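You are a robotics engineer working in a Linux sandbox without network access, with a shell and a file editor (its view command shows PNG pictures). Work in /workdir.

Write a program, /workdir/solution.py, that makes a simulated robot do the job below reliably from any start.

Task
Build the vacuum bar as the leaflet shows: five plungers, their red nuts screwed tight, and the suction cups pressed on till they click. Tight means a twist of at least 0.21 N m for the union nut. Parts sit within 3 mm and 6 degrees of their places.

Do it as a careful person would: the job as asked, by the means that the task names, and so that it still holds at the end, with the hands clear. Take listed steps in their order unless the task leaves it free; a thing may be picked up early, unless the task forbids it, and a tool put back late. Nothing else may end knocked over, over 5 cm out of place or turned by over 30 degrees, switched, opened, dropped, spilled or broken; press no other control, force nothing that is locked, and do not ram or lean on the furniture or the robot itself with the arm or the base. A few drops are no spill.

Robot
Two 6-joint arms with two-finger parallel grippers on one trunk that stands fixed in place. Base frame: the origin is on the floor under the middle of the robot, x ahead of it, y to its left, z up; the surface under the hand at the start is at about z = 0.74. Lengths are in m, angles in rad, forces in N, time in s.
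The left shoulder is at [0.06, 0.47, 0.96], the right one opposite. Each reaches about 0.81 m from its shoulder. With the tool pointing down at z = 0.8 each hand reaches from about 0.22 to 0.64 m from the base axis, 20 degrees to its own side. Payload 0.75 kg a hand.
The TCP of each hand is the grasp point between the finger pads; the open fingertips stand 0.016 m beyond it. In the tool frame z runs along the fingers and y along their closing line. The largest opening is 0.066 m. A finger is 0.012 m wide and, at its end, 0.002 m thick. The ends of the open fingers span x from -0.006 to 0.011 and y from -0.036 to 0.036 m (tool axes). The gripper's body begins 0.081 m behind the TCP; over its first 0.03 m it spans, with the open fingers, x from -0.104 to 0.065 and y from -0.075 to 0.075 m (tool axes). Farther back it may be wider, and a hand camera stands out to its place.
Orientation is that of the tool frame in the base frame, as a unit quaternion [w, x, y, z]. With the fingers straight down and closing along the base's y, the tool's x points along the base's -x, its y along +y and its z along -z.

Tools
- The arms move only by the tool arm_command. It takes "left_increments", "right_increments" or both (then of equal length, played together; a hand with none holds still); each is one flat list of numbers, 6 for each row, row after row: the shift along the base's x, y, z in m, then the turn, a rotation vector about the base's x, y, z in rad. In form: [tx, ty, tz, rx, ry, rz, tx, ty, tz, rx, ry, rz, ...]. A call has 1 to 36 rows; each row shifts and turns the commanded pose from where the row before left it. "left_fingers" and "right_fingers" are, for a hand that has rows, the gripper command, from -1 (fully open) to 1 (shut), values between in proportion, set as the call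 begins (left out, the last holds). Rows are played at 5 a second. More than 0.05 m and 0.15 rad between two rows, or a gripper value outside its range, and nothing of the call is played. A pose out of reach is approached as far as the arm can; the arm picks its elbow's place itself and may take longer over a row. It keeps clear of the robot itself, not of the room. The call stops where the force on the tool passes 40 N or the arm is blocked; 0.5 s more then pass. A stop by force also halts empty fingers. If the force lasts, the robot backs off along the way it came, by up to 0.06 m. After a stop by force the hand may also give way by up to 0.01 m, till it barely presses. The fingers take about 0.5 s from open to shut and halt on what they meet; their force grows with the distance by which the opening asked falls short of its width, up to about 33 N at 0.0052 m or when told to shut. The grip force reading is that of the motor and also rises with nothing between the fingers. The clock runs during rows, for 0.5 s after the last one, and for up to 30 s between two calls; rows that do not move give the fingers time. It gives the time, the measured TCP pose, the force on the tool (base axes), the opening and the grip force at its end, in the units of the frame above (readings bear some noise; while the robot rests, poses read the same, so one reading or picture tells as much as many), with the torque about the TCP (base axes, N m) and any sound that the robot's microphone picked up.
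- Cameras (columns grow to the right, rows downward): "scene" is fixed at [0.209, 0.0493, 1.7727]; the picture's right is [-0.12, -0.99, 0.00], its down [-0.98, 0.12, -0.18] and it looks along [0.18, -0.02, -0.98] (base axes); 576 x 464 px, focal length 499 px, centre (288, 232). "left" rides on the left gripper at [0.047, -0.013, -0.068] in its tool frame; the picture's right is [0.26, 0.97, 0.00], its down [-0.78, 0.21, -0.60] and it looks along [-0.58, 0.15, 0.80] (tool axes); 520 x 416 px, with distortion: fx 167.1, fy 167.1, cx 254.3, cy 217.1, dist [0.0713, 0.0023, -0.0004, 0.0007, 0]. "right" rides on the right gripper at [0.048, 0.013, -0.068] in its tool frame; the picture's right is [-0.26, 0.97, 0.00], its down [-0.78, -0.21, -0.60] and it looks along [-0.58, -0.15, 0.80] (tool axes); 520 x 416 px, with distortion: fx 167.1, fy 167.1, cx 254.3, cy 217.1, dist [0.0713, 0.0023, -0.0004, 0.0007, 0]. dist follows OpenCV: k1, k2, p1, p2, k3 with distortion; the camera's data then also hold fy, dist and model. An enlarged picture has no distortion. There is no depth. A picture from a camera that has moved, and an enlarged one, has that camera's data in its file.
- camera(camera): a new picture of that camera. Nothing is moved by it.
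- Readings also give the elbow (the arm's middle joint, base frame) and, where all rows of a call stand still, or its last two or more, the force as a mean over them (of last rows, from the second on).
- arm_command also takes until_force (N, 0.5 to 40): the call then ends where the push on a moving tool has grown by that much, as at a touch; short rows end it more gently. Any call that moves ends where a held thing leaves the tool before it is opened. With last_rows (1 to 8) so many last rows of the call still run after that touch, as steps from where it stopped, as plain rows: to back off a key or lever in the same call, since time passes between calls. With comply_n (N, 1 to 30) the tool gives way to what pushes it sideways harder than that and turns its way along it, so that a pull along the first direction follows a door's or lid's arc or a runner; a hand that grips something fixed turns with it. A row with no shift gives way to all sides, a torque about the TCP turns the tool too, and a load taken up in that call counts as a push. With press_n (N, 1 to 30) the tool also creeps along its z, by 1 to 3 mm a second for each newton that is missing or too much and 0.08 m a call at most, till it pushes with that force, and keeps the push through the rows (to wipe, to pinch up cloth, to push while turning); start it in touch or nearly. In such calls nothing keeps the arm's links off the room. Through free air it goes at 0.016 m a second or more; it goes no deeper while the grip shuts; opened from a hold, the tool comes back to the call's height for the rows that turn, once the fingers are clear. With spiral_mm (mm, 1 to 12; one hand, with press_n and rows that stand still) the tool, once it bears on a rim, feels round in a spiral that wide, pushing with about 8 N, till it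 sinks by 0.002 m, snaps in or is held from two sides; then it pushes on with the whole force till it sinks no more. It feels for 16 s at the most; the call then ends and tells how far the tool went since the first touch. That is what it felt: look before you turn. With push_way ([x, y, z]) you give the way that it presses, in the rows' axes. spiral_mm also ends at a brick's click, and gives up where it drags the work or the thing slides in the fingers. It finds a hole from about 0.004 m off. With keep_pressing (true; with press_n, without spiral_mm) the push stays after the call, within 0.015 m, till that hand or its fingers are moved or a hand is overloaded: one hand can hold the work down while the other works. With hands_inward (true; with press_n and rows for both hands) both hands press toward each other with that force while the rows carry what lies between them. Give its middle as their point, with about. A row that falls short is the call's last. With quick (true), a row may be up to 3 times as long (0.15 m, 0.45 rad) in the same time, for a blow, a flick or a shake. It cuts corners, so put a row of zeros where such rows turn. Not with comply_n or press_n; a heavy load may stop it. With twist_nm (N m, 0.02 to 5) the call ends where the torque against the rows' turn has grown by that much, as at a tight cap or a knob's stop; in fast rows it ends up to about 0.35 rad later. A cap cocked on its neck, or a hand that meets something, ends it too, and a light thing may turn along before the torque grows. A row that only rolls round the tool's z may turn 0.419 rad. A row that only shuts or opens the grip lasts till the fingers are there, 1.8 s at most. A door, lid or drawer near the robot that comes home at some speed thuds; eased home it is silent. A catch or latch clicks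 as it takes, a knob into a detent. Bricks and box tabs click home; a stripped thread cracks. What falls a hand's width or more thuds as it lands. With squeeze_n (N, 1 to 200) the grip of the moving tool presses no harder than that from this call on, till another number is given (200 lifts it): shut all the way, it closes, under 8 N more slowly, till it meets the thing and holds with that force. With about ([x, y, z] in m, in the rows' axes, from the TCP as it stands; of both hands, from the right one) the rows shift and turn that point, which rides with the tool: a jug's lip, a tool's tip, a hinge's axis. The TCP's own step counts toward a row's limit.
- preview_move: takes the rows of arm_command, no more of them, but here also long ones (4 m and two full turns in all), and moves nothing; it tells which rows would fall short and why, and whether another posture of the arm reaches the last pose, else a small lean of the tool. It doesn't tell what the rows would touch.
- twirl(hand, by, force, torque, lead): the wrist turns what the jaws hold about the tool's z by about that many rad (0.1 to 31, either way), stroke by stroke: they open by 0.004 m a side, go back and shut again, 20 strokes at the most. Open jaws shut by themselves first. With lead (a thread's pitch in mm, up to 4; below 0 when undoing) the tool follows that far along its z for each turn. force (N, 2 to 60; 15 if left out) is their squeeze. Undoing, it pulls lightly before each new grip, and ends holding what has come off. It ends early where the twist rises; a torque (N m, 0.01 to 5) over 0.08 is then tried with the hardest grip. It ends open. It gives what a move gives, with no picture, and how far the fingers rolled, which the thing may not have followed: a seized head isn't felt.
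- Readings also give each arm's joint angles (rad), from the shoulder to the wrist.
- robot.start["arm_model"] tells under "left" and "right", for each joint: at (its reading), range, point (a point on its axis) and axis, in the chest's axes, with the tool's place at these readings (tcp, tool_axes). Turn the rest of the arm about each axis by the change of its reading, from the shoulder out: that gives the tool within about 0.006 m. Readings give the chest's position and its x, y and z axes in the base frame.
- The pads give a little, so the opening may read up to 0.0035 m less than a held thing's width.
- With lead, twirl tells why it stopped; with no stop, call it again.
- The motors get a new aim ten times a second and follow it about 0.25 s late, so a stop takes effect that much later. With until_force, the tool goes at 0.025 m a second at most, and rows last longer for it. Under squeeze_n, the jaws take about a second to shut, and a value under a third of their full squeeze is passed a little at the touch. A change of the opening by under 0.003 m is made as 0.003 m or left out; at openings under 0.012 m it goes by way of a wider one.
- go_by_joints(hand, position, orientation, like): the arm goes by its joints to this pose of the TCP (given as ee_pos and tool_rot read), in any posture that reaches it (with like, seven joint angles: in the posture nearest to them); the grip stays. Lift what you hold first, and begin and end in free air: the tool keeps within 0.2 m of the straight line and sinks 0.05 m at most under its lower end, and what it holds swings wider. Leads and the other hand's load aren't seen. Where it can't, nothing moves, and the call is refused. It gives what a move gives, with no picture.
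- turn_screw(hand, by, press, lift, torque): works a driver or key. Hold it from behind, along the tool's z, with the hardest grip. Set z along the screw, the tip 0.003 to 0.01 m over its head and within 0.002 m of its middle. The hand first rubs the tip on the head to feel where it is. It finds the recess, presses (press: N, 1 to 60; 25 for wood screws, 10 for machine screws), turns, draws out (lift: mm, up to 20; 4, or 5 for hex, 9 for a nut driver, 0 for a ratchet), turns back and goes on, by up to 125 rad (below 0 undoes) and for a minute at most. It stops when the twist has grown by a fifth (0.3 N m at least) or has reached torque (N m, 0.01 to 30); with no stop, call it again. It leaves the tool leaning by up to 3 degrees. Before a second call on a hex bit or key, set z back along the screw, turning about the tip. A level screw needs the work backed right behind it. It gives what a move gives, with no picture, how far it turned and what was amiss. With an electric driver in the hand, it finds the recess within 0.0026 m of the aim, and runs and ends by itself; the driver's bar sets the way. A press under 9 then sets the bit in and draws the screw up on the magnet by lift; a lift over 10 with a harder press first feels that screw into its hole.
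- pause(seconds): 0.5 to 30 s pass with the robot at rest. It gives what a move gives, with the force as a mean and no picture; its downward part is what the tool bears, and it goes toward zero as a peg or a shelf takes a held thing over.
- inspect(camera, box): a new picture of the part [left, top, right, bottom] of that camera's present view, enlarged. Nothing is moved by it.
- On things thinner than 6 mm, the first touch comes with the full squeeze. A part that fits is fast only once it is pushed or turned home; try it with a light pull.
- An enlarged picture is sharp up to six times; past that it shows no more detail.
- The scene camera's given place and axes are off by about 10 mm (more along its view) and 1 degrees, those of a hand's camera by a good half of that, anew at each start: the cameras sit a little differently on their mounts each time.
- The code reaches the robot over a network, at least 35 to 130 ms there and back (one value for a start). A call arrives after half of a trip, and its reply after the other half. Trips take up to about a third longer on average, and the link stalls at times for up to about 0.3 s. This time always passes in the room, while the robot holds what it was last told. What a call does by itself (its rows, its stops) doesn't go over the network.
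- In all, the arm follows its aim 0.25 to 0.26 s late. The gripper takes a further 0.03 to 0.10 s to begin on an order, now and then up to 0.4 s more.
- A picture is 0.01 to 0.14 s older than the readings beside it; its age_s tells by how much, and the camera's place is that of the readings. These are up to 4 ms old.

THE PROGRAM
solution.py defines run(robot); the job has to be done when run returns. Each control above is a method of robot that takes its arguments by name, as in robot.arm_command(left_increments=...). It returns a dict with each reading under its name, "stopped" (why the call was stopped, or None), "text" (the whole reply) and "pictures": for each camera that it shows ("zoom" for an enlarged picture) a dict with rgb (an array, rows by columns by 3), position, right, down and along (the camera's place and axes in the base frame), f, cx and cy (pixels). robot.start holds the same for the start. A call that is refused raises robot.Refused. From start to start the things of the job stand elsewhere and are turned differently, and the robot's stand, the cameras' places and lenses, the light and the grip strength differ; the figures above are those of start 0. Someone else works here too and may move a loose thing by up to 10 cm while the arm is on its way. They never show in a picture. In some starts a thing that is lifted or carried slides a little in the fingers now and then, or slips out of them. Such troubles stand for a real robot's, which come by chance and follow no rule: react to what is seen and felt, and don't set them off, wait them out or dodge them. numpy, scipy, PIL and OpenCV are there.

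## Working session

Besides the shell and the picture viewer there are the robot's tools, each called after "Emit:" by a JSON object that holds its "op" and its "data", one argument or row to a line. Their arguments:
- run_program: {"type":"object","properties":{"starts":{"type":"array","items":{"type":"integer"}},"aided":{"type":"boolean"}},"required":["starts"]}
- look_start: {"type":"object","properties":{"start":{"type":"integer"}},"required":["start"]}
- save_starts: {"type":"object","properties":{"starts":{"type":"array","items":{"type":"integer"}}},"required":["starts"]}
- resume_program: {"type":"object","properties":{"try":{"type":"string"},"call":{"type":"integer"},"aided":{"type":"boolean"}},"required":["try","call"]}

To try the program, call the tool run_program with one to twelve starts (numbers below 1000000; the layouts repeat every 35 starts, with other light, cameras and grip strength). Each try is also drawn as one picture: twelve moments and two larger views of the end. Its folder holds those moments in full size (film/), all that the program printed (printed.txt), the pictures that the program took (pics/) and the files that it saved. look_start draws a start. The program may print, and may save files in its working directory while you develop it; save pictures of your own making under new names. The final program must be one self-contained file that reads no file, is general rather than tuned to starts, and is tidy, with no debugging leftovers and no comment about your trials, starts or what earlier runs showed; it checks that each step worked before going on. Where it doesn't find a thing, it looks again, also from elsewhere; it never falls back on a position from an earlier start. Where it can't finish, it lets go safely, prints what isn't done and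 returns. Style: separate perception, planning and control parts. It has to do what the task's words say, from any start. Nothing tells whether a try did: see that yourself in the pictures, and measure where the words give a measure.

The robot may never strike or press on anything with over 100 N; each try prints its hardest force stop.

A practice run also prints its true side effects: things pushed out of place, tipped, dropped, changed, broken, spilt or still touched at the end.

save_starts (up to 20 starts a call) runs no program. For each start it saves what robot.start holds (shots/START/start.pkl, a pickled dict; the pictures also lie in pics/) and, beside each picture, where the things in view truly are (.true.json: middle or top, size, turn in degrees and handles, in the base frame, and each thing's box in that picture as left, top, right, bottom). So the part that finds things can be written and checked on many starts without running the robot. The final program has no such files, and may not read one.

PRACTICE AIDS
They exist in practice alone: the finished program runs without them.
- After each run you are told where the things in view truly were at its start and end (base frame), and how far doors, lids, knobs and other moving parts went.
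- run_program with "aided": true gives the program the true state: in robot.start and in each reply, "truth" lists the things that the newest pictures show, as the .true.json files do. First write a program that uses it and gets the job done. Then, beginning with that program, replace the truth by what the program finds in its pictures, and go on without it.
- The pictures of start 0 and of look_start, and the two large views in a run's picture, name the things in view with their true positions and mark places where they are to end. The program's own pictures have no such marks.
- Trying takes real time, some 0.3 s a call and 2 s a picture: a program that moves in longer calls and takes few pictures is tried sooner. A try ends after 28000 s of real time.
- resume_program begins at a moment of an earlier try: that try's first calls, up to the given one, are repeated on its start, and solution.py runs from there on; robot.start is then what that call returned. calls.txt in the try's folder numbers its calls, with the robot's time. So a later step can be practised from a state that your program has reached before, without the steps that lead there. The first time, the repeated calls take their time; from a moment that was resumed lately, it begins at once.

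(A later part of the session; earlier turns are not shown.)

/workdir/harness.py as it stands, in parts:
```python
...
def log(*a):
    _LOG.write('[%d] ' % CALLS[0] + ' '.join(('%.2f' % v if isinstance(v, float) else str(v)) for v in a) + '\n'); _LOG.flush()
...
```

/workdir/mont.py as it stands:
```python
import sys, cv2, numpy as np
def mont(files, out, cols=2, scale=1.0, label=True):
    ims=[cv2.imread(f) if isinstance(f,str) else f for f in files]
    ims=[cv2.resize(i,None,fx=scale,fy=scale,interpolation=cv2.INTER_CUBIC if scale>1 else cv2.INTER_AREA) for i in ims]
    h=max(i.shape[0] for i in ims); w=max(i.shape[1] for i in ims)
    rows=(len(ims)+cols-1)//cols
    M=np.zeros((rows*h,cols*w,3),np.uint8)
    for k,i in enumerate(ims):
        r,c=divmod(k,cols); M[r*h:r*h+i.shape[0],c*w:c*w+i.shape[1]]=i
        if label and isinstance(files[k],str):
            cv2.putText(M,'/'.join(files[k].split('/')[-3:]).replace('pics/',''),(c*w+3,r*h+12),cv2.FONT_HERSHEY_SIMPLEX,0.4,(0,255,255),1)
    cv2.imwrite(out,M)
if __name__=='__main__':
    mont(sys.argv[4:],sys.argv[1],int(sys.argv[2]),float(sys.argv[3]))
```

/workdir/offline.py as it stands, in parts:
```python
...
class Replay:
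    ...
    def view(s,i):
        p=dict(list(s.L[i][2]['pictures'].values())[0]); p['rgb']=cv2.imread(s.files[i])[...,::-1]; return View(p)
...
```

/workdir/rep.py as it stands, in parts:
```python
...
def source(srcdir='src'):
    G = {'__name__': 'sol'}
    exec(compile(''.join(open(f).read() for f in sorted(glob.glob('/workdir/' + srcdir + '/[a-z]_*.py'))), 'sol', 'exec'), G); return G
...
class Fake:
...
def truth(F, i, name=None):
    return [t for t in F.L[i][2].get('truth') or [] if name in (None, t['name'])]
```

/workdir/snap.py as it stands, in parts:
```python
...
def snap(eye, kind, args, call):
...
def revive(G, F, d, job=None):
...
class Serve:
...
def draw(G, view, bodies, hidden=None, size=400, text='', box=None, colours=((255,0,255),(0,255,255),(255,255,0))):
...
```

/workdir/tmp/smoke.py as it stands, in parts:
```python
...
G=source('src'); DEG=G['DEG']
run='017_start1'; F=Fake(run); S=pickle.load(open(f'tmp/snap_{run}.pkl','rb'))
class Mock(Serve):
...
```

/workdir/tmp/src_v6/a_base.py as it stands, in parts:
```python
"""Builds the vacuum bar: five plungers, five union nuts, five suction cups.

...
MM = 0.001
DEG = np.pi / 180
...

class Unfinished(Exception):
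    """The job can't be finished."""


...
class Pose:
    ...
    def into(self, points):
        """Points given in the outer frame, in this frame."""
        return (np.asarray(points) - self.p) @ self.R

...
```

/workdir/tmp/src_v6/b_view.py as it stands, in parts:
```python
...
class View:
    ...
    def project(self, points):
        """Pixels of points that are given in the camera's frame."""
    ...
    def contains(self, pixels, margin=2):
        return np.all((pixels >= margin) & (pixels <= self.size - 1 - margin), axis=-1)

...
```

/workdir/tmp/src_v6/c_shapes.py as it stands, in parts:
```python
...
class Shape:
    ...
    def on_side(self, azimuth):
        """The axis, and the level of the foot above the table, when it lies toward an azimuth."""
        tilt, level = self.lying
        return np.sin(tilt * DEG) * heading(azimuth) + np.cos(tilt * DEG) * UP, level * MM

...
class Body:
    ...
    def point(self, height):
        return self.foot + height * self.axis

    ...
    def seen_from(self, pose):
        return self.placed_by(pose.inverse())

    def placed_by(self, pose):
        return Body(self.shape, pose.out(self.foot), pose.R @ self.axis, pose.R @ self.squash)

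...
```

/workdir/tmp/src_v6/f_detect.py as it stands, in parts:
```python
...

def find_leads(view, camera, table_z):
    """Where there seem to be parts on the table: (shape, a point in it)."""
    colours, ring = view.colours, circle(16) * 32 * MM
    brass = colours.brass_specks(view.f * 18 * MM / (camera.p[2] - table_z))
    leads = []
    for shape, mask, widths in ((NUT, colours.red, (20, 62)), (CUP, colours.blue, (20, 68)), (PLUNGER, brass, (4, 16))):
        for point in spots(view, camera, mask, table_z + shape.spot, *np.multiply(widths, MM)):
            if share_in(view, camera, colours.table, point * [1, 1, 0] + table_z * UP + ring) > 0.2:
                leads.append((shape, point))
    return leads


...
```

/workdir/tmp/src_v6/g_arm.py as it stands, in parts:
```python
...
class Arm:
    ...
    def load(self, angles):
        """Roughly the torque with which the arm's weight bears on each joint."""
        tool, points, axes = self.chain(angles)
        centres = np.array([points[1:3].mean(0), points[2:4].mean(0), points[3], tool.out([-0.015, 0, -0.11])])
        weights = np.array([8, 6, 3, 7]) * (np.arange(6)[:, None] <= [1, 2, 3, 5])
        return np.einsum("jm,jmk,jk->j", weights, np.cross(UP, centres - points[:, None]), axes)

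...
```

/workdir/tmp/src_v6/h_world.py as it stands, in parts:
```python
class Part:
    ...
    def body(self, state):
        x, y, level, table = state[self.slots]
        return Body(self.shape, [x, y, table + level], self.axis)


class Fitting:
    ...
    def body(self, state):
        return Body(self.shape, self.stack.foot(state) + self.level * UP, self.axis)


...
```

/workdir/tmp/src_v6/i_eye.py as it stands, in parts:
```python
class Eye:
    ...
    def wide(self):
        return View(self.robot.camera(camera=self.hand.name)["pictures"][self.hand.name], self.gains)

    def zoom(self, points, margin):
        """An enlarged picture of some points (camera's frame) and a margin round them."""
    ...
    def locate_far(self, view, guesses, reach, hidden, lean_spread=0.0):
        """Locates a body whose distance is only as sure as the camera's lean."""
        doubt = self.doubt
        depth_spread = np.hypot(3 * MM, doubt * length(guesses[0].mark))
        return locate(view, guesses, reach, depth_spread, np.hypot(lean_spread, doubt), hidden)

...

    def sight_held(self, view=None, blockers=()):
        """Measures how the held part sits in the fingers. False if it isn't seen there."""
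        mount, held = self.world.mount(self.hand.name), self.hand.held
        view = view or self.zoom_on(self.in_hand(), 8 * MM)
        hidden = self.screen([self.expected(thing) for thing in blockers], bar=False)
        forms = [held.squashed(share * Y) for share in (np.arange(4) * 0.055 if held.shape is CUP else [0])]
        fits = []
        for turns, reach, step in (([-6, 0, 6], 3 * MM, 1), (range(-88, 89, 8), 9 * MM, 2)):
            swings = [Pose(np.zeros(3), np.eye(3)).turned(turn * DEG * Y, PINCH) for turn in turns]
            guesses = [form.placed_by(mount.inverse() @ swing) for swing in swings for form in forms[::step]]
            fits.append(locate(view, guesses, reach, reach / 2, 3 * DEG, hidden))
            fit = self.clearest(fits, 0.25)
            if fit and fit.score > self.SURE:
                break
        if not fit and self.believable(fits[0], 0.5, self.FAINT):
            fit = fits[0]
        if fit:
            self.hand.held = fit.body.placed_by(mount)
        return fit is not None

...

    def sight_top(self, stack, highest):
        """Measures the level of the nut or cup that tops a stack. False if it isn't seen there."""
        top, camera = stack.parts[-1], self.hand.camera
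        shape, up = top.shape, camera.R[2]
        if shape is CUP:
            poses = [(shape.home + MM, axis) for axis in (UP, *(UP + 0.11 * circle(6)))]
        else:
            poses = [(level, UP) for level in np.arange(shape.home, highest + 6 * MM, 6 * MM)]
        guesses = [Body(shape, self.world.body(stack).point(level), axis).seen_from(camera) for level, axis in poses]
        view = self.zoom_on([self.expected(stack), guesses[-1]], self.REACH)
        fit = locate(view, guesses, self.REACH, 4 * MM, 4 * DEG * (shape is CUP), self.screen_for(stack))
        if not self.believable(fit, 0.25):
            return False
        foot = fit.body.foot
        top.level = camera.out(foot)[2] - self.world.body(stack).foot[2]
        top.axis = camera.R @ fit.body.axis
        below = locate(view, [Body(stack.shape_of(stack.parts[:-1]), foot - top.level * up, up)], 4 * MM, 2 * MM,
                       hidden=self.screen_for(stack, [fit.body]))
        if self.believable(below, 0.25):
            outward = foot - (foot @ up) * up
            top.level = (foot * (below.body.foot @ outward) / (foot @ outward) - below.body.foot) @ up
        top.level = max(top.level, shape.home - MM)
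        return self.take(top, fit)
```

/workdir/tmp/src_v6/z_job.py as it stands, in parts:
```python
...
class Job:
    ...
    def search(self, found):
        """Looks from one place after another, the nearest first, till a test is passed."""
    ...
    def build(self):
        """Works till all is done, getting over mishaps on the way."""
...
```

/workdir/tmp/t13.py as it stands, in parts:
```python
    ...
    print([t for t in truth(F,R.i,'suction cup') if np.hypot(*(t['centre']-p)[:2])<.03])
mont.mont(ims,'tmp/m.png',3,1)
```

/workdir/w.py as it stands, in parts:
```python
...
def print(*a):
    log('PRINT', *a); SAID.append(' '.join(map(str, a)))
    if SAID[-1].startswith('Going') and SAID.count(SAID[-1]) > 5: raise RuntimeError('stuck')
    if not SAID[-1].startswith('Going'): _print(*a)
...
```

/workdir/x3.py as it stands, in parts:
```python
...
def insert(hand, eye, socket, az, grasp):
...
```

```bash
cd /workdir && ./lg 020_start39 274 289 150; echo; ./lg 020_start40 430 441 130; echo; ./lg 020_start54 833 841 130
```

```text
[274] r.scan() -> None nncnnccpccn bar [482.4 -22.3 89.9] True off [-0.6 -0.3 0.6 1.1 1.1 1.0] tz 740.5
[274] .next_move(plunger,(Stack(0,0),Stack(4,0))) -> (right,0.1745,Part(plunger),Fit(plunger,0,1.9)) 
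[274] r.pick(Part(plunger),0.1745)
[275] . r t330 n11 p [345.2 -74.9 898.7] e [0.3 0.2 2.8] az 150 F [0.1 1.4 3.2] T 0.01 gap 28.6 
[279] r.scan() -> None nncnnccpccn bar [482.3 -22.2 89.9] True off [-0.6 -0.3 0.8 1.0 1.0 1.1] tz 740.6
[280] sight Part(plunger) True 0.61/1.00 rel [0.0 0.7 -157.4] chg [0.3 0.5 0.0]
[281] . r t333 n5 p [346.1 -75.5 800.2] e [-0.1 -0.9 0.6] az 150 F [0.7 1.2 2.0] T 0.06 gap 28.6 
[282] sight Part(plunger) True 0.64/1.00 rel [-0.2 1.3 -58.9] chg [0.5 0.7 0.7]
[283] . r t335 n3 p [344.6 -74.9 784.5] e [-0.6 0.7 0.9] az 150 F [1.0 1.3 3.5] T 0.09 gap 28.6 
[284] . r t336 n3 p [344.5 -75.0 784.0] az 150 F [0.7 -0.7 3.6] T -0.03 gap 10.5 squeeze_n=200
[285] . r t338 n10 p [345.0 -72.5 897.4] e [2.3 1.0 -36.6] az 150 F [2.7 4.1 1.6] T 0.03 gap 0.0 stopped in row 5 (right hand): the held thing left th
[285] PRINT Going on after: the right arm stopped: stopped in row 5 (right hand): the held thing left the tool; the commanded pose is now the measured
[285] l.get_clear()
[285] r.get_clear()
[286] . r t339 n1 p [344.1 -73.7 897.2] e [-1.5 0.0 -0.2] az 150 F [1.0 0.8 -1.6] T -0.01 gap 0.0 
[287] . r t340 n3 p [344.7 -72.9 898.3] az 150 F [3.3 3.8 -0.6] T -0.00 gap 18.1 squeeze_n=200
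[288] . r t341 n3 p [344.2 -73.6 898.2] e [-0.8 0.0 -0.1] az 150 F [-0.8 1.1 -1.9] T -0.01 gap 18.1 
[288] .recover() -> None 
[288] CHECKPOINT t 341 [0, 1, 1, 1, 0]

[430] . l t600 n10 p [634.9 126.4 895.9] e [-1.1 0.8 0.3] az 60 F [-13.0 8.5 0.2] T 0.01 gap 43.9 
[433] l.scan() -> None nnccccc bar [495.3 87.6 89.6] True off [0.6 -0.1 0.3 -0.5 0.5 3.0] tz 739.2
[434] sight Part(nut) True 0.58/1.00 rel [0.4 -1.6 -157.1] chg [-0.1 -0.1 -0.1]
[435] . l t603 n7 p [636.3 124.4 763.0] e [0.9 -0.0 0.6] az 60 F [-1.0 0.0 2.9] T 0.05 gap 43.9 
[436] sight Part(nut) True 0.72/1.00 rel [-0.2 0.9 -23.2] chg [0.6 0.4 0.6]
[437] . l t605 n3 p [638.0 123.5 749.8] e [2.8 0.1 3.4] az 60 F [-3.1 2.0 4.2] T 0.08 gap 43.9 
[438] . l t605 n1 p [635.7 125.0 745.6] e [0.1 0.1 -0.8] az 60 F [6.1 -3.2 3.1] T 0.01 gap 43.9 
[439] . l t607 n3 p [635.9 125.6 746.2] az 60 F [2.3 -0.7 2.8] T -0.04 gap 28.1 squeeze_n=200
[440] . l t609 n11 p [634.1 126.7 866.8] e [-1.8 0.0 -29.4] az 60 F [-12.4 7.4 -1.9] T 0.06 gap 0.0 stopped in row 6 (left hand): 
[440] PRINT Going on after: the left arm stopped: stopped in row 6 (left hand): the held thing left the tool; the commanded pose i
[440] l.get_clear()
[441] . l t610 n1 p [634.4 126.5 866.4] e [0.4 -0.0 -0.4] az 60 F [3.7 -2.4 -1.3] T 0.02 gap 0.0 

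[834] l.scan() -> None cncccc bar [538.6 132.3 82.1] True off [0.2 0.5 -0.3 -0.6 0.2 -0.1] tz 737.8
[835] sight Part(nut) True 0.69/1.00 rel [-2.1 -0.8 -157.4] chg [0.1 -0.1 -0.0]
[836] . l t1195 n7 p [322.0 295.7 758.0] e [-0.8 -1.4 -2.9] az 60 F [1.9 -2.1 3.7] T 0.00 gap 45.9 
[837] sight Part(nut) True 0.70/1.00 rel [1.6 0.3 -20.0] chg [0.1 -0.4 0.1]
[838] . l t1196 n2 p [323.3 296.6 743.8] e [-0.2 0.2 -1.0] az 60 F [-2.0 2.0 2.8] T 0.02 gap 45.9 
[839] . l t1197 n3 p [323.2 297.2 743.3] az 60 F [-3.8 1.9 4.3] T 0.01 gap 28.4 squeeze_n=200
[840] . l t1200 n10 p [324.1 297.9 851.7] e [0.3 1.1 -41.7] az 60 F [1.0 -0.8 1.6] T 0.01 gap 0.0 stopped in row 5 (left hand): th
[840] PRINT Going on after: the left arm stopped: stopped in row 5 (left hand): the held thing left the tool; the commanded pose i
[840] l.get_clear()
[841] . l t1201 n1 p [323.7 298.1 851.7] e [-0.4 -0.0 0.0] az 60 F [1.5 -1.7 -2.8] T 0.00 gap 0.0 
```

```bash
cd /workdir && ./lg 020_start54 188 214 150 | cut -c1-150
```

```text
[188] . l t237 n5 p [559.3 270.6 849.6] e [0.9 0.2 1.5] az 65 F [3.1 -0.6 2.7] T -0.02 gap 10.6 
[189] . l t238 n4 p [557.9 270.0 841.5] e [-0.2 -0.9 1.5] az 65 F [-1.0 -0.2 3.6] T 0.01 gap 10.6 
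[189] lower_plunger -> True 
[189] l.leave(Fit(plunger,4,1.9))
[190] . l t239 n1 p [558.0 270.2 841.5] e [-0.0 0.2 -0.0] az 65 F [5.2 -2.2 -2.6] T -0.03 gap 10.6 
[191] . l t241 n3 p [558.5 270.4 841.5] az 65 F [4.6 -1.1 0.8] T -0.00 gap 28.4 squeeze_n=200
[192] sight Stack(4,1) True 0.67/1.00 rel [0.3 -0.2 -56.3] chg [0.2 -0.5 -0.1]
[193] . l t243 n5 p [558.2 271.7 891.5] e [-0.8 1.0 -0.3] az 65 F [0.8 -0.7 -5.7] T -0.01 gap 28.4 
[193] CHECKPOINT t 243 [1, 1, 0, 1, 1]
[193] .next_move(plunger,(Stack(2,0))) -> (left,-1.745,Part(plunger),Body(plunger,[370.4 743.1 747.9],[-28.5 49.4 -5.6])) 
[193] l.pick(Part(plunger),-1.745)
[194] . l t249 n17 p [392.0 360.0 895.8] e [2.0 -2.1 3.7] az 100 F [8.9 -2.6 -0.7] T 0.02 gap 28.4 
[195] l.scan() -> None nncnnnccccp bar [541.5 131.3 82.9] True off [0.2 0.6 -0.5 -0.6 0.0 0.2] tz 737.4
[196] sight Part(plunger) True 0.67/1.00 rel [41.3 10.8 -147.6] chg [0.0 0.8 0.2]
[197] . l t252 n7 p [390.4 362.5 759.1] e [-0.3 -0.2 -0.7] az 101 F [1.1 -0.6 5.0] T -0.05 gap 28.7 
[198] sight Part(plunger) True 0.68/1.00 rel [42.7 8.4 -11.0] chg [0.3 0.2 0.1]
[199] . l t254 n3 p [390.2 362.5 758.9] e [-0.5 -0.4 15.1] az 101 F [-2.1 1.7 4.1] T 0.06 gap 28.7 stopped in row 3 (left hand): the force on the tool
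[199] PRINT Going on after: the left arm stopped: stopped in row 3 (left hand): the force on the tool passed its limit at 43 N (the readings are from 
[199] l.get_clear()
[200] . l t255 n1 p [390.7 362.3 759.1] e [0.4 -0.0 0.2] az 102 F [0.3 0.3 1.4] T 0.04 gap 28.7 
[201] . l t256 n3 p [390.4 361.7 759.1] az 102 F [1.2 0.1 -2.0] T 0.04 gap 46.9 squeeze_n=200
[202] . l t258 n9 p [390.3 360.9 893.0] e [0.1 -0.8 0.7] az 101 F [0.6 -0.2 -4.6] T -0.00 gap 46.9 
[202] r.get_clear()
[202] .recover() -> None 
[202] CHECKPOINT t 258 [1, 1, 0, 1, 1]
[203] l.scan() -> None nncnnnccccp bar [541.3 131.5 82.9] False off [0.2 0.6 -0.4 -0.6 -0.0 0.1] tz 737.4
[204] . l t261 n8 p [342.7 328.1 977.2] e [0.6 0.4 2.7] az 120 F [7.0 -3.7 0.4] T 0.02 gap 46.9 
[206] l.scan() -> None nncnnnccccp bar [541.1 131.9 82.6] True off [0.2 0.5 -0.4 -0.6 0.0 0.2] tz 737.7
[206] .next_move(plunger,(Stack(2,0))) -> (left,-1.571,Part(plunger),Body(plunger,[323.6 143.1 748.3],[28.5 49.4 -5.6])) 
[206] l.pick(Part(plunger),-1.571)
[207] . l t266 n7 p [390.6 363.3 889.2] e [-0.3 0.5 -3.5] az 101 F [0.0 -0.3 3.2] T -0.00 gap 27.7 
[209] l.scan() -> None nncnnnccccp bar [541.2 131.9 82.6] True off [0.2 0.5 -0.4 -0.6 0.0 0.2] tz 737.7
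[210] sight Part(plunger) True 0.64/1.00 rel [42.0 7.6 -141.0] chg [0.1 0.1 0.1]
[211] . l t270 n7 p [391.4 362.9 760.1] e [0.7 0.2 -0.0] az 101 F [1.3 -1.2 5.5] T 0.06 gap 27.7 
[212] sight Part(plunger) True 0.70/1.00 rel [41.7 7.4 -11.5] chg [0.4 -0.7 0.3]
[213] . l t271 n3 p [390.9 363.1 759.4] e [-0.1 0.5 15.2] az 101 F [-2.2 0.8 6.1] T 0.01 gap 27.7 stopped in row 3 (left hand): the force on the tool 
[213] PRINT Going on after: the left arm stopped: stopped in row 3 (left hand): the force on the tool passed its limit at 50 N (the readings are from 
[213] l.get_clear()
[214] . l t272 n1 p [391.0 363.3 759.4] e [0.0 0.2 0.0] az 101 F [1.8 -0.6 0.6] T 0.08 gap 27.7 
```

```bash
cd /workdir
cat > tmp/t20.py <<'EOF'
# for a run: replay to the end with the code it ran, and for every wide scan after a call print what became of a true lying part
from rep import *
from snap import snap
run, first = sys.argv[1], int(sys.argv[2])
G = source('tmp/src_v6'); F = Fake(run); G['print'] = lambda *a: None
exec(open('x_drop.py').read().replace('log(', '(lambda *a: 0)('), G)
OUT = []; Eye = G['Eye']
def wrap(kind):
    f = getattr(Eye, kind)
    def g(self, *a, **k):
        d = snap(self, kind, a, F.i); n = F.i; d['pic'] = n + 1
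        OUT.append(d); r = f(self, *a, **k); d['result'] = r; d['pic'] = n + 1 if F.i > n else n; return r
    setattr(Eye, kind, g)
for kind in ('sight', 'sight_held', 'sight_top', 'scan'): wrap(kind)
job = G['Job'](F)
try: job.build()
except (Stop, G['Unfinished']): pass
pickle.dump(OUT, open(f'tmp/snap_{run}.pkl', 'wb')); pickle.dump(job.world.floor_views, open(f'tmp/floor_{run}.pkl', 'wb')); print(run, F.i, len(F.L), len(OUT), flush=True)
EOF
(for s in 36 37 44 48 53; do timeout 550 ./py tmp/t20.py 020_start$s 0; done > tmp/t20a.txt 2>&1 &) ; (for s in 39 50 35 40 54 38 52; do timeout 1550 ./py tmp/t20.py 020_start$s 0; done > tmp/t20b.txt 2>&1 &); ./lg 020_start36 135 200 150 | grep -v "^\[[0-9]*\] *\. " | head -40
```

```text
[135] DROPPING plunger [264.5 126.7 821.8]
[137] PRINT Going on after: the held thing left the tool (test, plunger)
[137] l.get_clear()
[137] r.get_clear()
[140] .recover() -> None 
[140] CHECKPOINT t 195 [0, 0, 1, 1, 1]
[143] r.scan() -> None nnccncccpnn bar [441.4 -69.1 89.9] False off [-0.2 0.0 0.1 1.1 -1.1 -4.0] tz 740.2
[148] r.scan() -> None nnccncccpnn bar [442.4 -68.7 90.8] True off [-0.2 0.2 0.0 1.2 -1.2 -4.1] tz 740.3
[152] r.scan() -> None nnccncccpnn bar [442.4 -68.8 90.9] True off [-0.2 0.2 0.1 1.2 -1.2 -4.1] tz 740.3
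[158] r.scan() -> None nnccncccpnn bar [442.5 -68.7 91.0] True off [-0.1 0.2 0.0 1.1 -1.2 -4.1] tz 740.4
[163] r.scan() -> None nnccncccpnn bar [442.0 -68.5 90.4] True off [-0.0 0.2 -0.0 1.1 -1.2 -4.2] tz 740.4
[167] r.scan() -> None nnccncccpnn bar [441.9 -68.5 90.4] True off [-0.0 0.2 -0.0 1.1 -1.2 -4.2] tz 740.4
[175] r.scan() -> None nnccncccpnn bar [442.0 -68.5 90.4] True off [0.0 0.2 -0.1 1.1 -1.2 -4.2] tz 740.3
[181] r.scan() -> None nnccncccpnn bar [442.1 -68.6 90.4] True off [0.0 0.2 -0.1 1.1 -1.2 -4.2] tz 740.3
[185] r.scan() -> None nnccncccpnn bar [442.0 -68.5 90.4] True off [0.0 0.2 -0.4 1.2 -1.2 -4.2] tz 740.3
[192] r.scan() -> None nnccncccpnn bar [442.1 -68.4 90.4] True off [0.0 0.2 -0.5 1.2 -1.2 -4.2] tz 740.3
[194] r.scan() -> None nnccncccpnn bar [442.0 -68.6 90.4] True off [-0.0 0.2 -0.5 1.2 -1.2 -4.2] tz 740.3
```

```bash
cd /workdir && ./lg 020_start36 200 435 150 | grep "scan\|adopt" | awk '{printf "%s%s ", $1, $2} END {print ""}'; sleep 200; cat tmp/t20a.txt tmp/t20b.txt
```

```text
[203]r.scan() [207]r.scan() [209]r.scan() [213]r.scan() [217]r.scan() [221]l.scan() [224]l.scan() [231]l.scan() [233]l.scan() [237]l.scan() [243]l.scan() [248]l.scan() [252]l.scan() [256]l.scan() [259]l.scan() [265]l.scan() [271]l.scan() [279]l.scan() [286]r.scan() [309]r.scan() [313]r.scan() [319]r.scan() [326]r.scan() [328]r.scan() [337]r.scan() [340]r.scan() [342]r.scan() [346]r.scan() [349]r.scan() [356]r.scan() [361]r.scan() [369]r.scan() [372]r.scan() [376]l.scan() [379]l.scan() [386]l.scan() [388]l.scan() [392]l.scan() [397]l.scan() [402]l.scan() [405]l.scan() [409]l.scan() [413]l.scan() [419]l.scan() [424]l.scan() [431]l.scan() 
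020_start36 431 436 113
020_start39 423 428 105
```

```bash
cd /workdir && cat > tmp/t21.py <<'EOF'
# crops of a true place in the wide scans after a call, with leads
from rep import *
from snap import *
import mont
G = source('src'); run, first = sys.argv[1], int(sys.argv[2]); P = np.array(list(map(float, sys.argv[3:6])))
F = Fake(run); S = [d for d in pickle.load(open(f'tmp/snap_{run}.pkl', 'rb')) if d['kind'] == 'scan' and d['call'] > first]
ims = []
for d in S:
    R = Serve(F); job, k, _ = revive(G, R, d); R.i = d['pic']; view = k.eye.wide(); cam = k.hand.camera
    c = cam.into(P); px = view.project(c)
    if c[2] < 0.02 or not view.contains(px, 10) or np.linalg.norm(c) > 0.4: continue
    leads = [(s.name, p) for s, p in G['find_leads'](view, cam, job.world.table_z) if np.linalg.norm((p - P)[:2]) < 0.05]
    r = 0.055 * view.f / c[2]; s = 100 / r; M = np.array([[-s, 0, 100 + s * px[0]], [0, -s, 100 + s * px[1]]])
    im = cv2.warpAffine(view.rgb[..., ::-1].copy(), M, (200, 200), flags=cv2.INTER_CUBIC)
    cv2.putText(im, '%d %s d%.2f %s' % (d['pic'], d['hand'][0], np.linalg.norm(c), ''.join(n[0] for n, _ in leads)), (2, 12), 0, .45, (0, 255, 255), 1); ims.append(im)
mont.mont(ims[:18], 'tmp/m.png', 6, 1.0); print(len(ims))
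EOF
./py tmp/t21.py 020_start36 140 0.272 0.151 0.748 && cp tmp/m.png tmp/m1.png && ./py tmp/t21.py 020_start39 288 0.297 -0.037 0.748 && python3 mont.py tmp/m2.png 1 1.0 tmp/m1.png tmp/m.png
```

```text
9
5
```

View /workdir/tmp/m2.png

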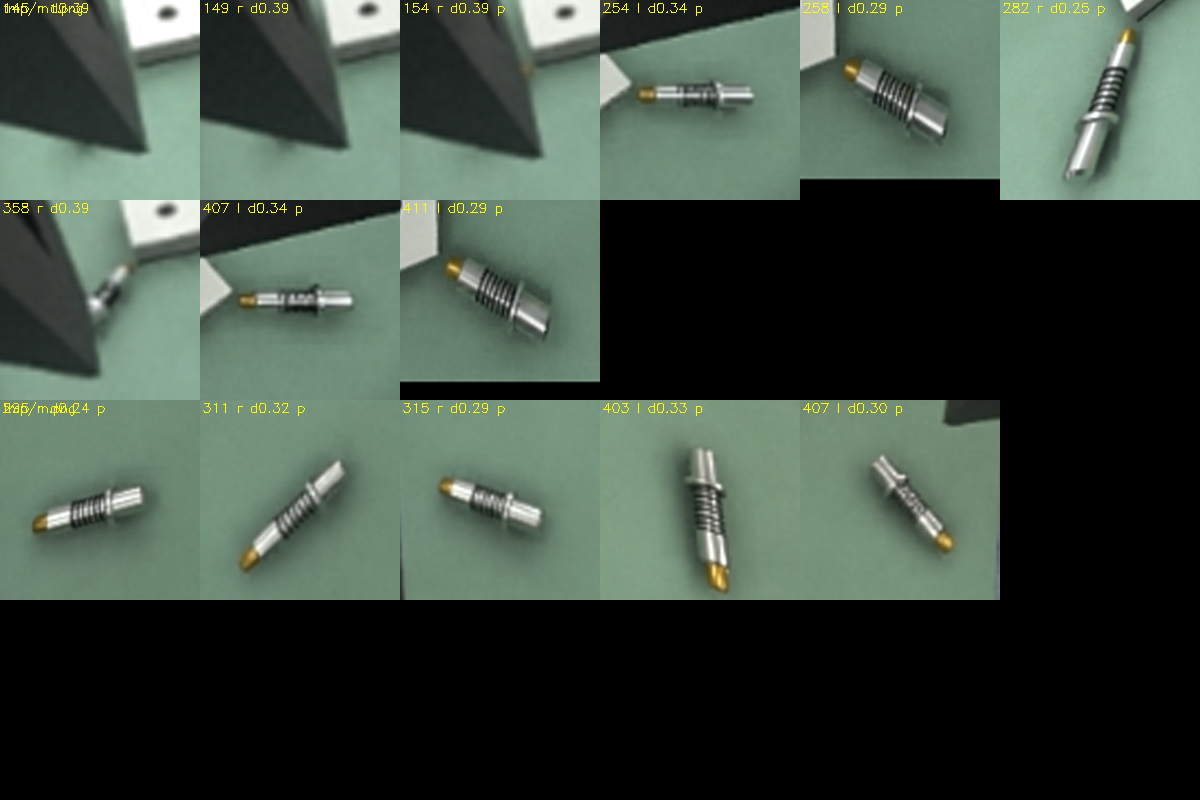

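```bash
cd /workdir && ls runs/020_start36/ | grep -E "fit_0(25[5-9]|28[3-6])" | tr '\n' ' '; ls runs/020_start39/ | grep -E "fit_0(29[6-9]|31[2-9])" | tr '\n' ' '; python3 - <<'EOF'
import sys; sys.path.insert(0,'/workdir')
import mont, glob, re
fs=[f for f in sorted(glob.glob('/workdir/runs/020_start36/fit_0*')) if re.search(r'fit_0(25[5-9]|28[3-6])',f)]+[f for f in sorted(glob.glob('/workdir/runs/020_start39/fit_0*')) if re.search(r'fit_0(29[6-9]|31[2-9])',f)]
mont.mont(fs[:40],'/workdir/tmp/m.png',8,0.6,label=False)
EOF
cat src/c_shapes.py
```

```text
fit_0255_0242.jpg fit_0255_0243.jpg fit_0256_0244.jpg fit_0256_0245.jpg fit_0259_0246.jpg fit_0259_0247.jpg fit_0283_0280.jpg fit_0283_0281.jpg fit_0284_0282.jpg fit_0284_0283.jpg fit_0285_0284.jpg fit_0285_0285.jpg fit_0286_0286.jpg fit_0286_0287.jpg fit_0296_0314.jpg fit_0296_0315.jpg fit_0296_0316.jpg fit_0296_0317.jpg fit_0297_0318.jpg fit_0297_0319.jpg fit_0298_0320.jpg fit_0298_0321.jpg fit_0299_0322.jpg fit_0299_0323.jpg fit_0312_0342.jpg fit_0312_0343.jpg fit_0312_0344.jpg fit_0313_0345.jpg fit_0313_0346.jpg fit_0316_0347.jpg fit_0316_0348.jpg fit_0316_0349.jpg fit_0317_0350.jpg fit_0317_0351.jpg fit_0318_0352.jpg fit_0318_0353.jpg fit_0319_0354.jpg fit_0319_0355.jpg # ======================================================================
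# Perception: the round parts and their outlines
# ======================================================================

class Shape:
    """A body of revolution, given as (radius, height) corners in millimetres.

    Rims are the circles (radius, height) that show as edges; flanks are the
    stretches (radius, height, radius, height) that show against the background;
    its paint is a colour's name with a circle (radius, height) inside the stretch that has it.
    """
    CELL = 0.1 * MM

    def __init__(self, name, corners, rims, flanks, mark, paint=(None, 0, 0), lying=None, waist=(0, 0), home=0,
                 slack=0.35):
        self.name = name
        self.rims = np.array(rims, float) * MM
        self.flanks = np.array(flanks, float) * MM
        self.mark = mark * MM  # height of the point that a picture tells best
        self.colour, self.spot_radius, self.spot = paint[0], paint[1] * MM, paint[2] * MM
        self.lying = lying  # on its side: the axis's angle from upright (degrees), the level of its foot
        self.grip_height, self.grip_width = np.multiply(waist, MM)  # where the fingers take it
        self.home = home * MM  # level of its foot above the bar, once it is fitted
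        self.slack = slack * MM  # how far its true edges stray from the round ones
        corners = np.array(corners, float) * MM
        self.radius, self.height = corners.max(0)
        solid = np.zeros((int(self.height / self.CELL) + 21, int(self.radius / self.CELL) + 21), np.uint8)
        cv2.fillPoly(solid, [np.round(corners / self.CELL + [0, 10]).astype(np.int32)], 1)
        self.solid = cv2.erode(solid, np.ones((7, 7), np.uint8)).astype(bool)

    @functools.lru_cache(maxsize=64)
    def carrying(self, layers):
        """This shape with some (shape, level) layers on it, as one that shows the edges of those."""
        top, level = layers[-1]
        whole = copy.copy(top)
        whole.name, whole.mark, whole.spot = f"fitted {top.name}", level + top.mark, level + top.spot
        whole.rims = np.vstack([shape.rims + [0, level] for shape, level in layers])
        whole.flanks = np.vstack([shape.flanks + [0, level, 0, level] for shape, level in layers])
        whole.radius, whole.height = whole.rims.max(0)
        whole.slack = max(shape.slack for shape, _ in layers)
        whole.solid = np.zeros((int(whole.height / self.CELL) + 40, int(whole.radius / self.CELL) + 40), bool)
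        for shape, level in ((self, 0), *layers):
            rows, columns = shape.solid.shape
            whole.solid[int(level / self.CELL):][:rows, :columns] |= shape.solid
        return whole

    def on_side(self, azimuth):
        """The axis, and the level of the foot above the table, when it lies toward an azimuth."""
        tilt, level = self.lying
        return np.sin(tilt * DEG) * heading(azimuth) + np.cos(tilt * DEG) * UP, level * MM

    def blocks(self, points, eye):
        """Which points the body hides from the eye (all in the body's frame)."""
        reach = np.arange(0.4, 60, 0.5)[:, None] * MM
        along = points[:, None] + reach * unit(eye - points)[:, None]
        row = np.clip(np.round(along[..., 2] / self.CELL + 10), 0, self.solid.shape[0] - 1).astype(int)
        column = np.minimum(np.hypot(along[..., 0], along[..., 1]) / self.CELL, self.solid.shape[1] - 1).astype(int)
        return self.solid[row, column].any(1)

    def outline(self, eye, spacing):
        """Points and tangents of the edges that the eye sees, in the body's frame."""
        points, tangents = [], []
        for radius, height in self.rims:
            turn = np.linspace(0, 2 * np.pi, int(2 * np.pi * radius / spacing) + 4, endpoint=False)
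            points.append(np.c_[radius * np.cos(turn), radius * np.sin(turn), np.full(len(turn), height)])
            tangents.append(np.c_[-np.sin(turn), np.cos(turn), 0 * turn])
        for r0, z0, r1, z1 in self.flanks:
            grazing = (r0 + (r1 - r0) / (z1 - z0) * (eye[2] - z0)) / max(np.hypot(eye[0], eye[1]), 1e-6)
            if abs(grazing) >= 1:
                continue
            count = int((z1 - z0) * np.hypot(eye[0], eye[1]) / length(eye) / spacing) + 1
            share = (np.arange(count)[:, None] + 0.5) / count
            for side in (-1, 1):
                outward = heading(np.arctan2(eye[1], eye[0]) + side * np.arccos(grazing))
                low, high = r0 * outward + z0 * UP, r1 * outward + z1 * UP
                points.append(low + share * (high - low))
                tangents.append(np.tile(unit(high - low), (count, 1)))
        points, tangents = np.vstack(points), np.vstack(tangents)
        seen = ~self.blocks(points, eye)
        return points[seen], tangents[seen]


class Body:
    """A shape at a place: the middle of its foot and the direction of its axis.

    A soft body may be pressed flat: `squash` points along the pressure and is the share that it has lost.
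    """

    def __init__(self, shape, foot, axis=UP, squash=(0, 0, 0)):
        self.shape, self.foot, self.axis = shape, np.asarray(foot, float), unit(axis)
        self.squash = np.asarray(squash, float)

    def moved(self, mark, axis):
        return Body(self.shape, mark - self.shape.mark * unit(axis), axis, self.squash)

    def squashed(self, squash):
        return Body(self.shape, self.foot, self.axis, squash)

    def point(self, height):
        return self.foot + height * self.axis

    @property
    def mark(self):
        return self.point(self.shape.mark)

    @property
    def upright(self):
        return self.axis[2] > 0.9

    @property
    def lying(self):
        return abs(self.axis[2]) < 0.7

    @property
    def frame(self):
        return Pose(self.foot, np.c_[np.transpose(across(self.axis)), self.axis])

    def seen_from(self, pose):
        return self.placed_by(pose.inverse())

    def placed_by(self, pose):
        return Body(self.shape, pose.out(self.foot), pose.R @ self.axis, pose.R @ self.squash)

    @property
    def paint(self):
        """Some points that show its colour from all sides."""
        return self.frame.out(self.shape.spot_radius * circle(12) + self.shape.spot * UP)

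    def hides(self, points):
        """Which points it hides from an eye at the origin."""
        frame = self.frame
        eye, local = frame.into(np.zeros(3)), frame.into(points)
        rays = unit(eye - local)
        skip = np.maximum(np.sum((self.shape.height / 2 * UP - local) * rays, 1) - 30 * MM, 0)
        return self.shape.blocks(local + skip[:, None] * rays, eye)
```

View /workdir/tmp/m.png

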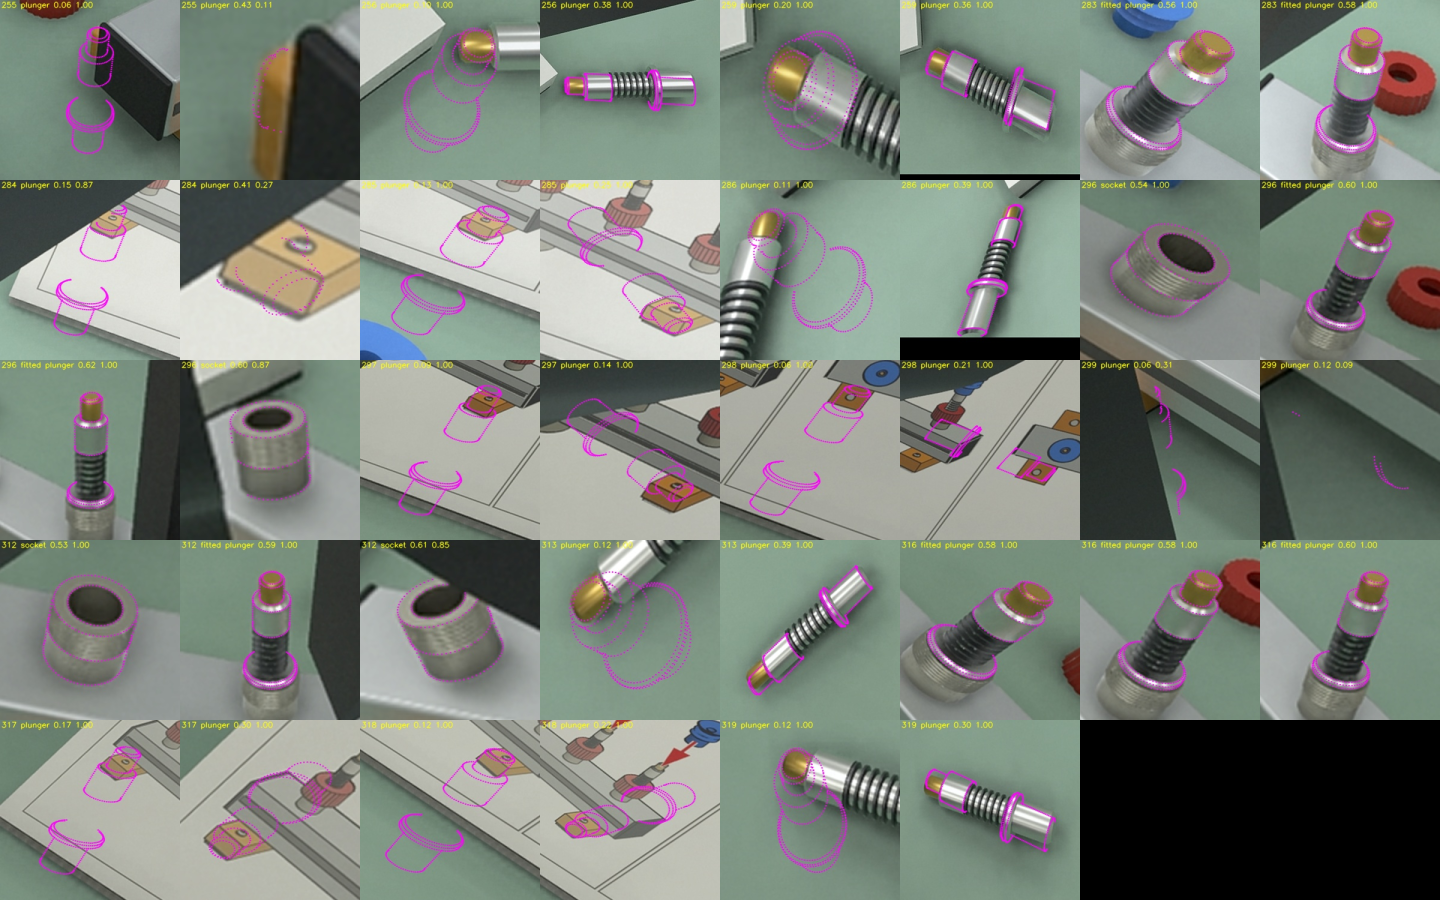

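```bash
cd /workdir && cat > tmp/t22.py <<'EOF'
# refit of a lying plunger in given zoom pictures, with wider search
from rep import *
from snap import *
import mont, time
G = source('src'); DEG, MM, PL = G['DEG'], G['MM'], G['PLUNGER']; ims = []
for run, pic, P, yaw in (('020_start36', 256, [0.272, 0.151, 0.748], 0), ('020_start36', 259, [0.272, 0.151, 0.748], 0), ('020_start36', 286, [0.272, 0.151, 0.748], 0), ('020_start39', 313, [0.297, -0.037, 0.748], 0), ('020_start39', 319, [0.297, -0.037, 0.748], 0)):
    F = Fake(run); d = [d for d in pickle.load(open(f'tmp/snap_{run}.pkl', 'rb')) if d['kind'] == 'scan' and d['call'] < pic][-1]
    R = Serve(F); job, k, _ = revive(G, R, d); R.i = d['pic']; wide = k.eye.wide(); cam = k.hand.camera
    lead = min([p for s, p in G['find_leads'](wide, cam, job.world.table_z) if s is PL], key=lambda p: np.linalg.norm((p - P)[:2]))
    R.i = pic; view = k.eye.zoom([cam.into(lead)], 0.05)
    print([t for t in truth(F, pic, 'spring plunger') if t['centre'][2] < .76][:1], 'doubt', k.eye.doubt / DEG)
    sides = [PL.on_side(a) for a in np.arange(0, 360, 10) * DEG]
    guesses = [b.seen_from(cam) for b in G['resting'](PL, cam, lead, job.world.table_z, sides)]
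    fit = k.eye.locate_far(view, guesses, 4 * MM, None, 3 * DEG); ims.append(draw(G, view, [fit.body], size=330, text='%.2f' % fit.score))
    b0 = fit.body
    for it in range(3):
        fit = G['locate'](view, [fit.body], 3 * MM, 20 * MM, 10 * DEG)
        w = fit.body.placed_by(cam); print('   ', pic, '%.2f' % fit.score, 'depth chg %.1f' % ((np.linalg.norm(fit.body.mark) - np.linalg.norm(b0.mark)) * 1000), 'tilt %.1f' % (np.arccos(w.axis[2]) / DEG), 'az %.1f' % (G['azimuth_of'](w.axis) / DEG), 'was %.1f' % (G['azimuth_of'](cam.R @ b0.axis) / DEG), w.point(.029) * 1000)
    ims.append(draw(G, view, [fit.body], size=330, text='%.2f' % fit.score))
mont.mont(ims, 'tmp/m.png', 4, 1.0)
EOF
./py tmp/t22.py; cat tmp/t20a.txt tmp/t20b.txt
```

```text
[{'name': 'spring plunger', 'centre': [0.272, 0.151, 0.748], 'size': [0.018, 0.018, 0.058], 'yaw': -34.0, 'tilt': 96, 'foot_top_z': [0.734, 0.762]}] doubt 0.1691904524665154
    256 0.39 depth chg 0.0 tilt 96.2 az 50.4 was 50.4 [276.6 153.7 746.8]
    256 0.39 depth chg 0.0 tilt 96.1 az 50.4 was 50.4 [276.7 153.7 746.8]
    256 0.38 depth chg 0.1 tilt 96.3 az 50.4 was 50.4 [276.7 153.6 746.8]
[{'name': 'spring plunger', 'centre': [0.272, 0.151, 0.748], 'size': [0.018, 0.018, 0.058], 'yaw': -34.0, 'tilt': 96, 'foot_top_z': [0.734, 0.762]}] doubt 0.13777471515015852
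    259 0.36 depth chg -0.1 tilt 91.6 az 59.8 was 59.8 [275.8 154.2 743.1]
    259 0.36 depth chg -0.1 tilt 91.7 az 59.7 was 59.8 [275.8 154.2 743.2]
    259 0.36 depth chg -0.4 tilt 91.2 az 59.8 was 59.8 [275.8 154.2 743.4]
[{'name': 'spring plunger', 'centre': [0.272, 0.151, 0.748], 'size': [0.018, 0.018, 0.058], 'yaw': -34.0, 'tilt': 96, 'foot_top_z': [0.734, 0.762]}] doubt 0.12806197522761606
    286 0.51 depth chg 1.1 tilt 95.5 az 53.8 was 51.8 [274.7 153.8 744.3]
    286 0.61 depth chg 0.3 tilt 95.9 az 54.5 was 51.8 [274.8 153.4 745.2]
    286 0.61 depth chg 0.2 tilt 96.0 az 54.5 was 51.8 [274.8 153.3 745.2]
[{'name': 'spring plunger', 'centre': [0.43, 0.032, 0.008], 'size': [0.018, 0.018, 0.058], 'yaw': 39.0, 'tilt': 96, 'foot_top_z': [-0.005, 0.021]}] doubt 0.09317284880533086
    313 0.39 depth chg -0.1 tilt 96.2 az 147.8 was 147.8 [291.1 -38.  746.2]
    313 0.39 depth chg -0.1 tilt 96.2 az 147.8 was 147.8 [291.1 -38.  746.2]
    313 0.39 depth chg -0.2 tilt 96.3 az 147.8 was 147.8 [291.1 -38.1 746.3]
[{'name': 'spring plunger', 'centre': [0.43, 0.032, 0.008], 'size': [0.018, 0.018, 0.058], 'yaw': 39.0, 'tilt': 96, 'foot_top_z': [-0.005, 0.021]}] doubt 0.09197169235346914
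    319 0.31 depth chg 0.3 tilt 95.1 az 140.2 was 140.1 [290.4 -37.  748. ]
    319 0.31 depth chg 0.0 tilt 95.5 az 140.1 was 140.1 [290.4 -37.1 748.3]
    319 0.31 depth chg 0.4 tilt 95.4 az 140.2 was 140.1 [290.4 -37.  748. ]
020_start36 431 436 113
020_start37 443 448 114
020_start39 423 428 105
020_start50 568 569 188
```

View /workdir/tmp/m.png

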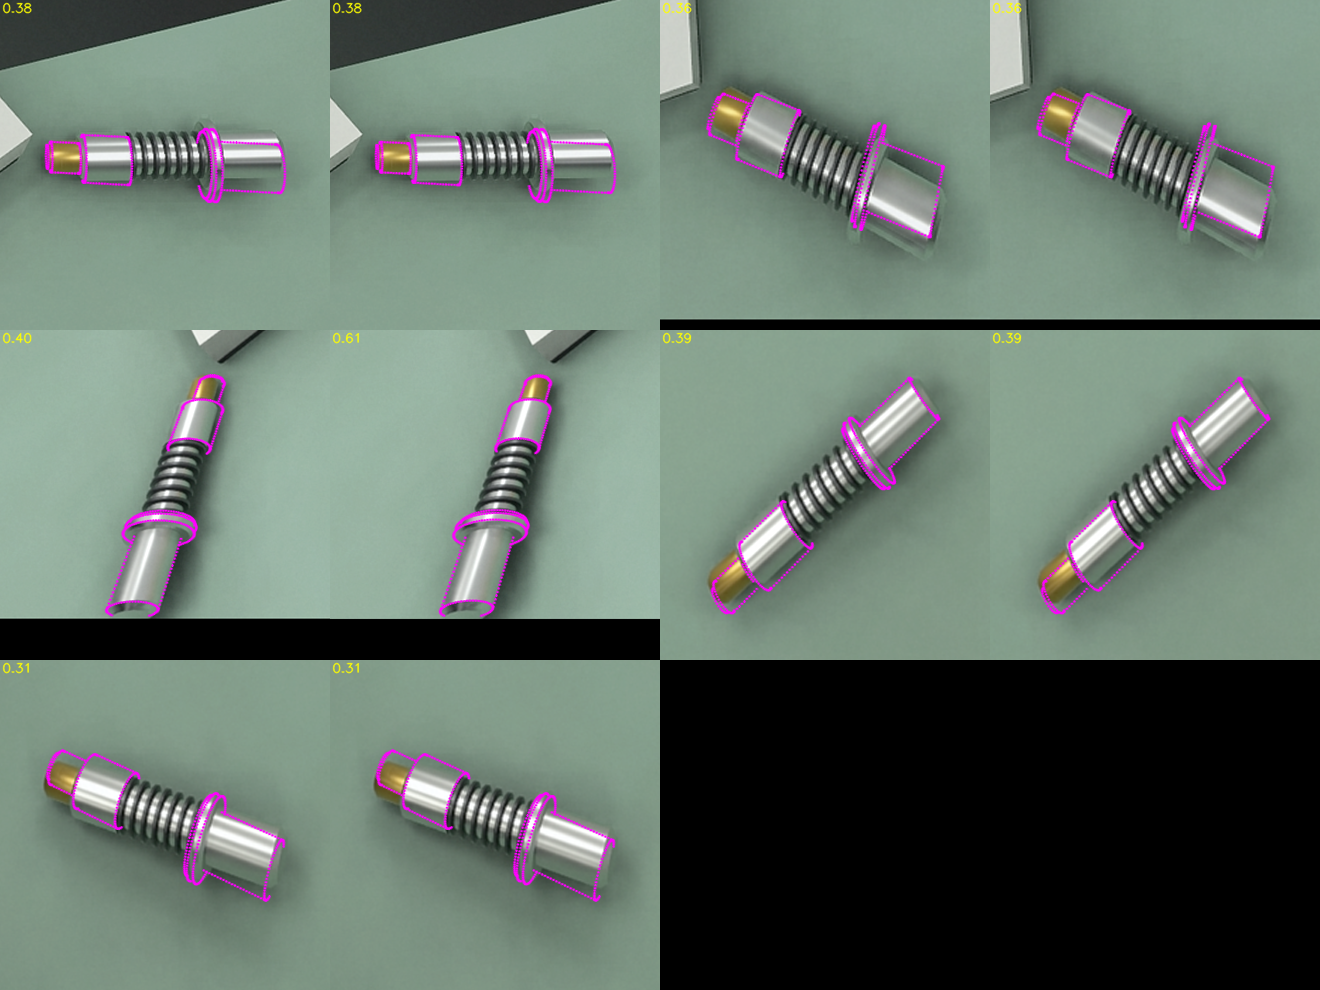

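```bash
cd /workdir && sleep 420; cat tmp/t20a.txt tmp/t20b.txt; ./py - <<'EOF'
from rep import *
for run,name,P in (('020_start40','suction cup',[.529,-.034]),('020_start37','spring plunger',[.532,-.093]),('020_start50','union nut',[.501,-.011]),('020_start44','spring plunger',[.562,.235]),('020_start48','spring plunger',[.576,.053]),('020_start53','spring plunger',[.402,.029])):
    F=Fake(run)
    for i in range(len(F.L)-1,0,-1):
        t=[t for t in truth(F,i,name) if np.hypot(*np.subtract(t['centre'][:2],P))<.004]
        if t: print(run,i,t[0],[ (b['centre'],b['yaw']) for b in truth(F,i,'vacuum bar')]); break
EOF
```

```text
020_start36 431 436 113
020_start37 443 448 114
020_start44 348 349 106
020_start48 396 397 103
020_start53 352 353 96
020_start39 423 428 105
020_start50 568 569 188
020_start35 817 818 272
020_start40 1272 1275 443
020_start40 1274 {'name': 'suction cup', 'centre': [0.529, -0.034, 0.752], 'size': [0.03, 0.03, 0.025], 'yaw': 4.0, 'tilt': 0, 'foot_top_z': [0.74, 0.765]} [([0.495, 0.086, 0.773], -91.0)]
020_start37 447 {'name': 'spring plunger', 'centre': [0.532, -0.093, 0.794], 'size': [0.018, 0.018, 0.058], 'yaw': -85.0, 'tilt': 90, 'foot_top_z': [0.783, 0.805]} [([0.515, -0.079, 0.773], -84.0)]
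020_start50 568 {'name': 'union nut', 'centre': [0.501, -0.011, 0.754], 'size': [0.03, 0.029, 0.014], 'yaw': 17.0, 'tilt': 90, 'foot_top_z': [0.736, 0.773]} [([0.46, 0.016, 0.773], -90.0)]
020_start44 348 {'name': 'spring plunger', 'centre': [0.562, 0.235, 0.748], 'size': [0.018, 0.018, 0.058], 'yaw': -179.0, 'tilt': 96, 'foot_top_z': [0.733, 0.763]} [([0.529, 0.101, 0.773], 103.0)]
020_start48 396 {'name': 'spring plunger', 'centre': [0.576, 0.053, 0.748], 'size': [0.018, 0.018, 0.058], 'yaw': 58.0, 'tilt': 96, 'foot_top_z': [0.733, 0.763]} [([0.515, 0.118, 0.773], -90.0)]
020_start53 352 {'name': 'spring plunger', 'centre': [0.402, 0.029, 0.748], 'size': [0.018, 0.018, 0.058], 'yaw': 136.0, 'tilt': 96, 'foot_top_z': [0.733, 0.763]} [([0.44, 0.01, 0.773], -90.0)]
```

```bash
cd /workdir && ./py tmp/t21.py 020_start40 786 0.529 -0.034 0.755 && cp tmp/m.png tmp/m1.png && ./py tmp/t21.py 020_start37 146 0.532 -0.093 0.794 && python3 mont.py tmp/m2.png 1 1.0 tmp/m1.png tmp/m.png; ./lg 020_start40 783 800 170 | grep -v "\] *\. "
```

```text
55
22
[783] DROPPING cup [525.5 -31.6 920.1]
[785] PRINT Going on after: the held thing left the tool (test, cup)
[785] l.get_clear()
[785] r.get_clear()
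[788] r.look_on(Stack(1,2))
[789] r.sight_top(Stack(1,3),0.0578) -> False Fit(cup,1,51.5) tilt 0.0 0.67/1.00 0.80/0.79 0.08/1.00 bar [494.2 88.5 88.9]
[789] .recover() -> None 
[789] CHECKPOINT t 1097 [2, 2, 2, 2, 2]
[792] r.scan() -> None cccc bar [494.1 88.8 89.1] True off [-0.1 0.1 0.1 1.0 0.1 -3.1] tz 739.9
[795] r.scan() -> None cccc bar [494.1 88.8 89.1] True off [-0.1 0.1 0.1 1.0 0.1 -3.1] tz 739.9
[798] r.scan() -> None cccc bar [494.0 88.7 89.0] True off [-0.1 0.1 -0.0 1.1 0.3 -3.1] tz 740.0
```

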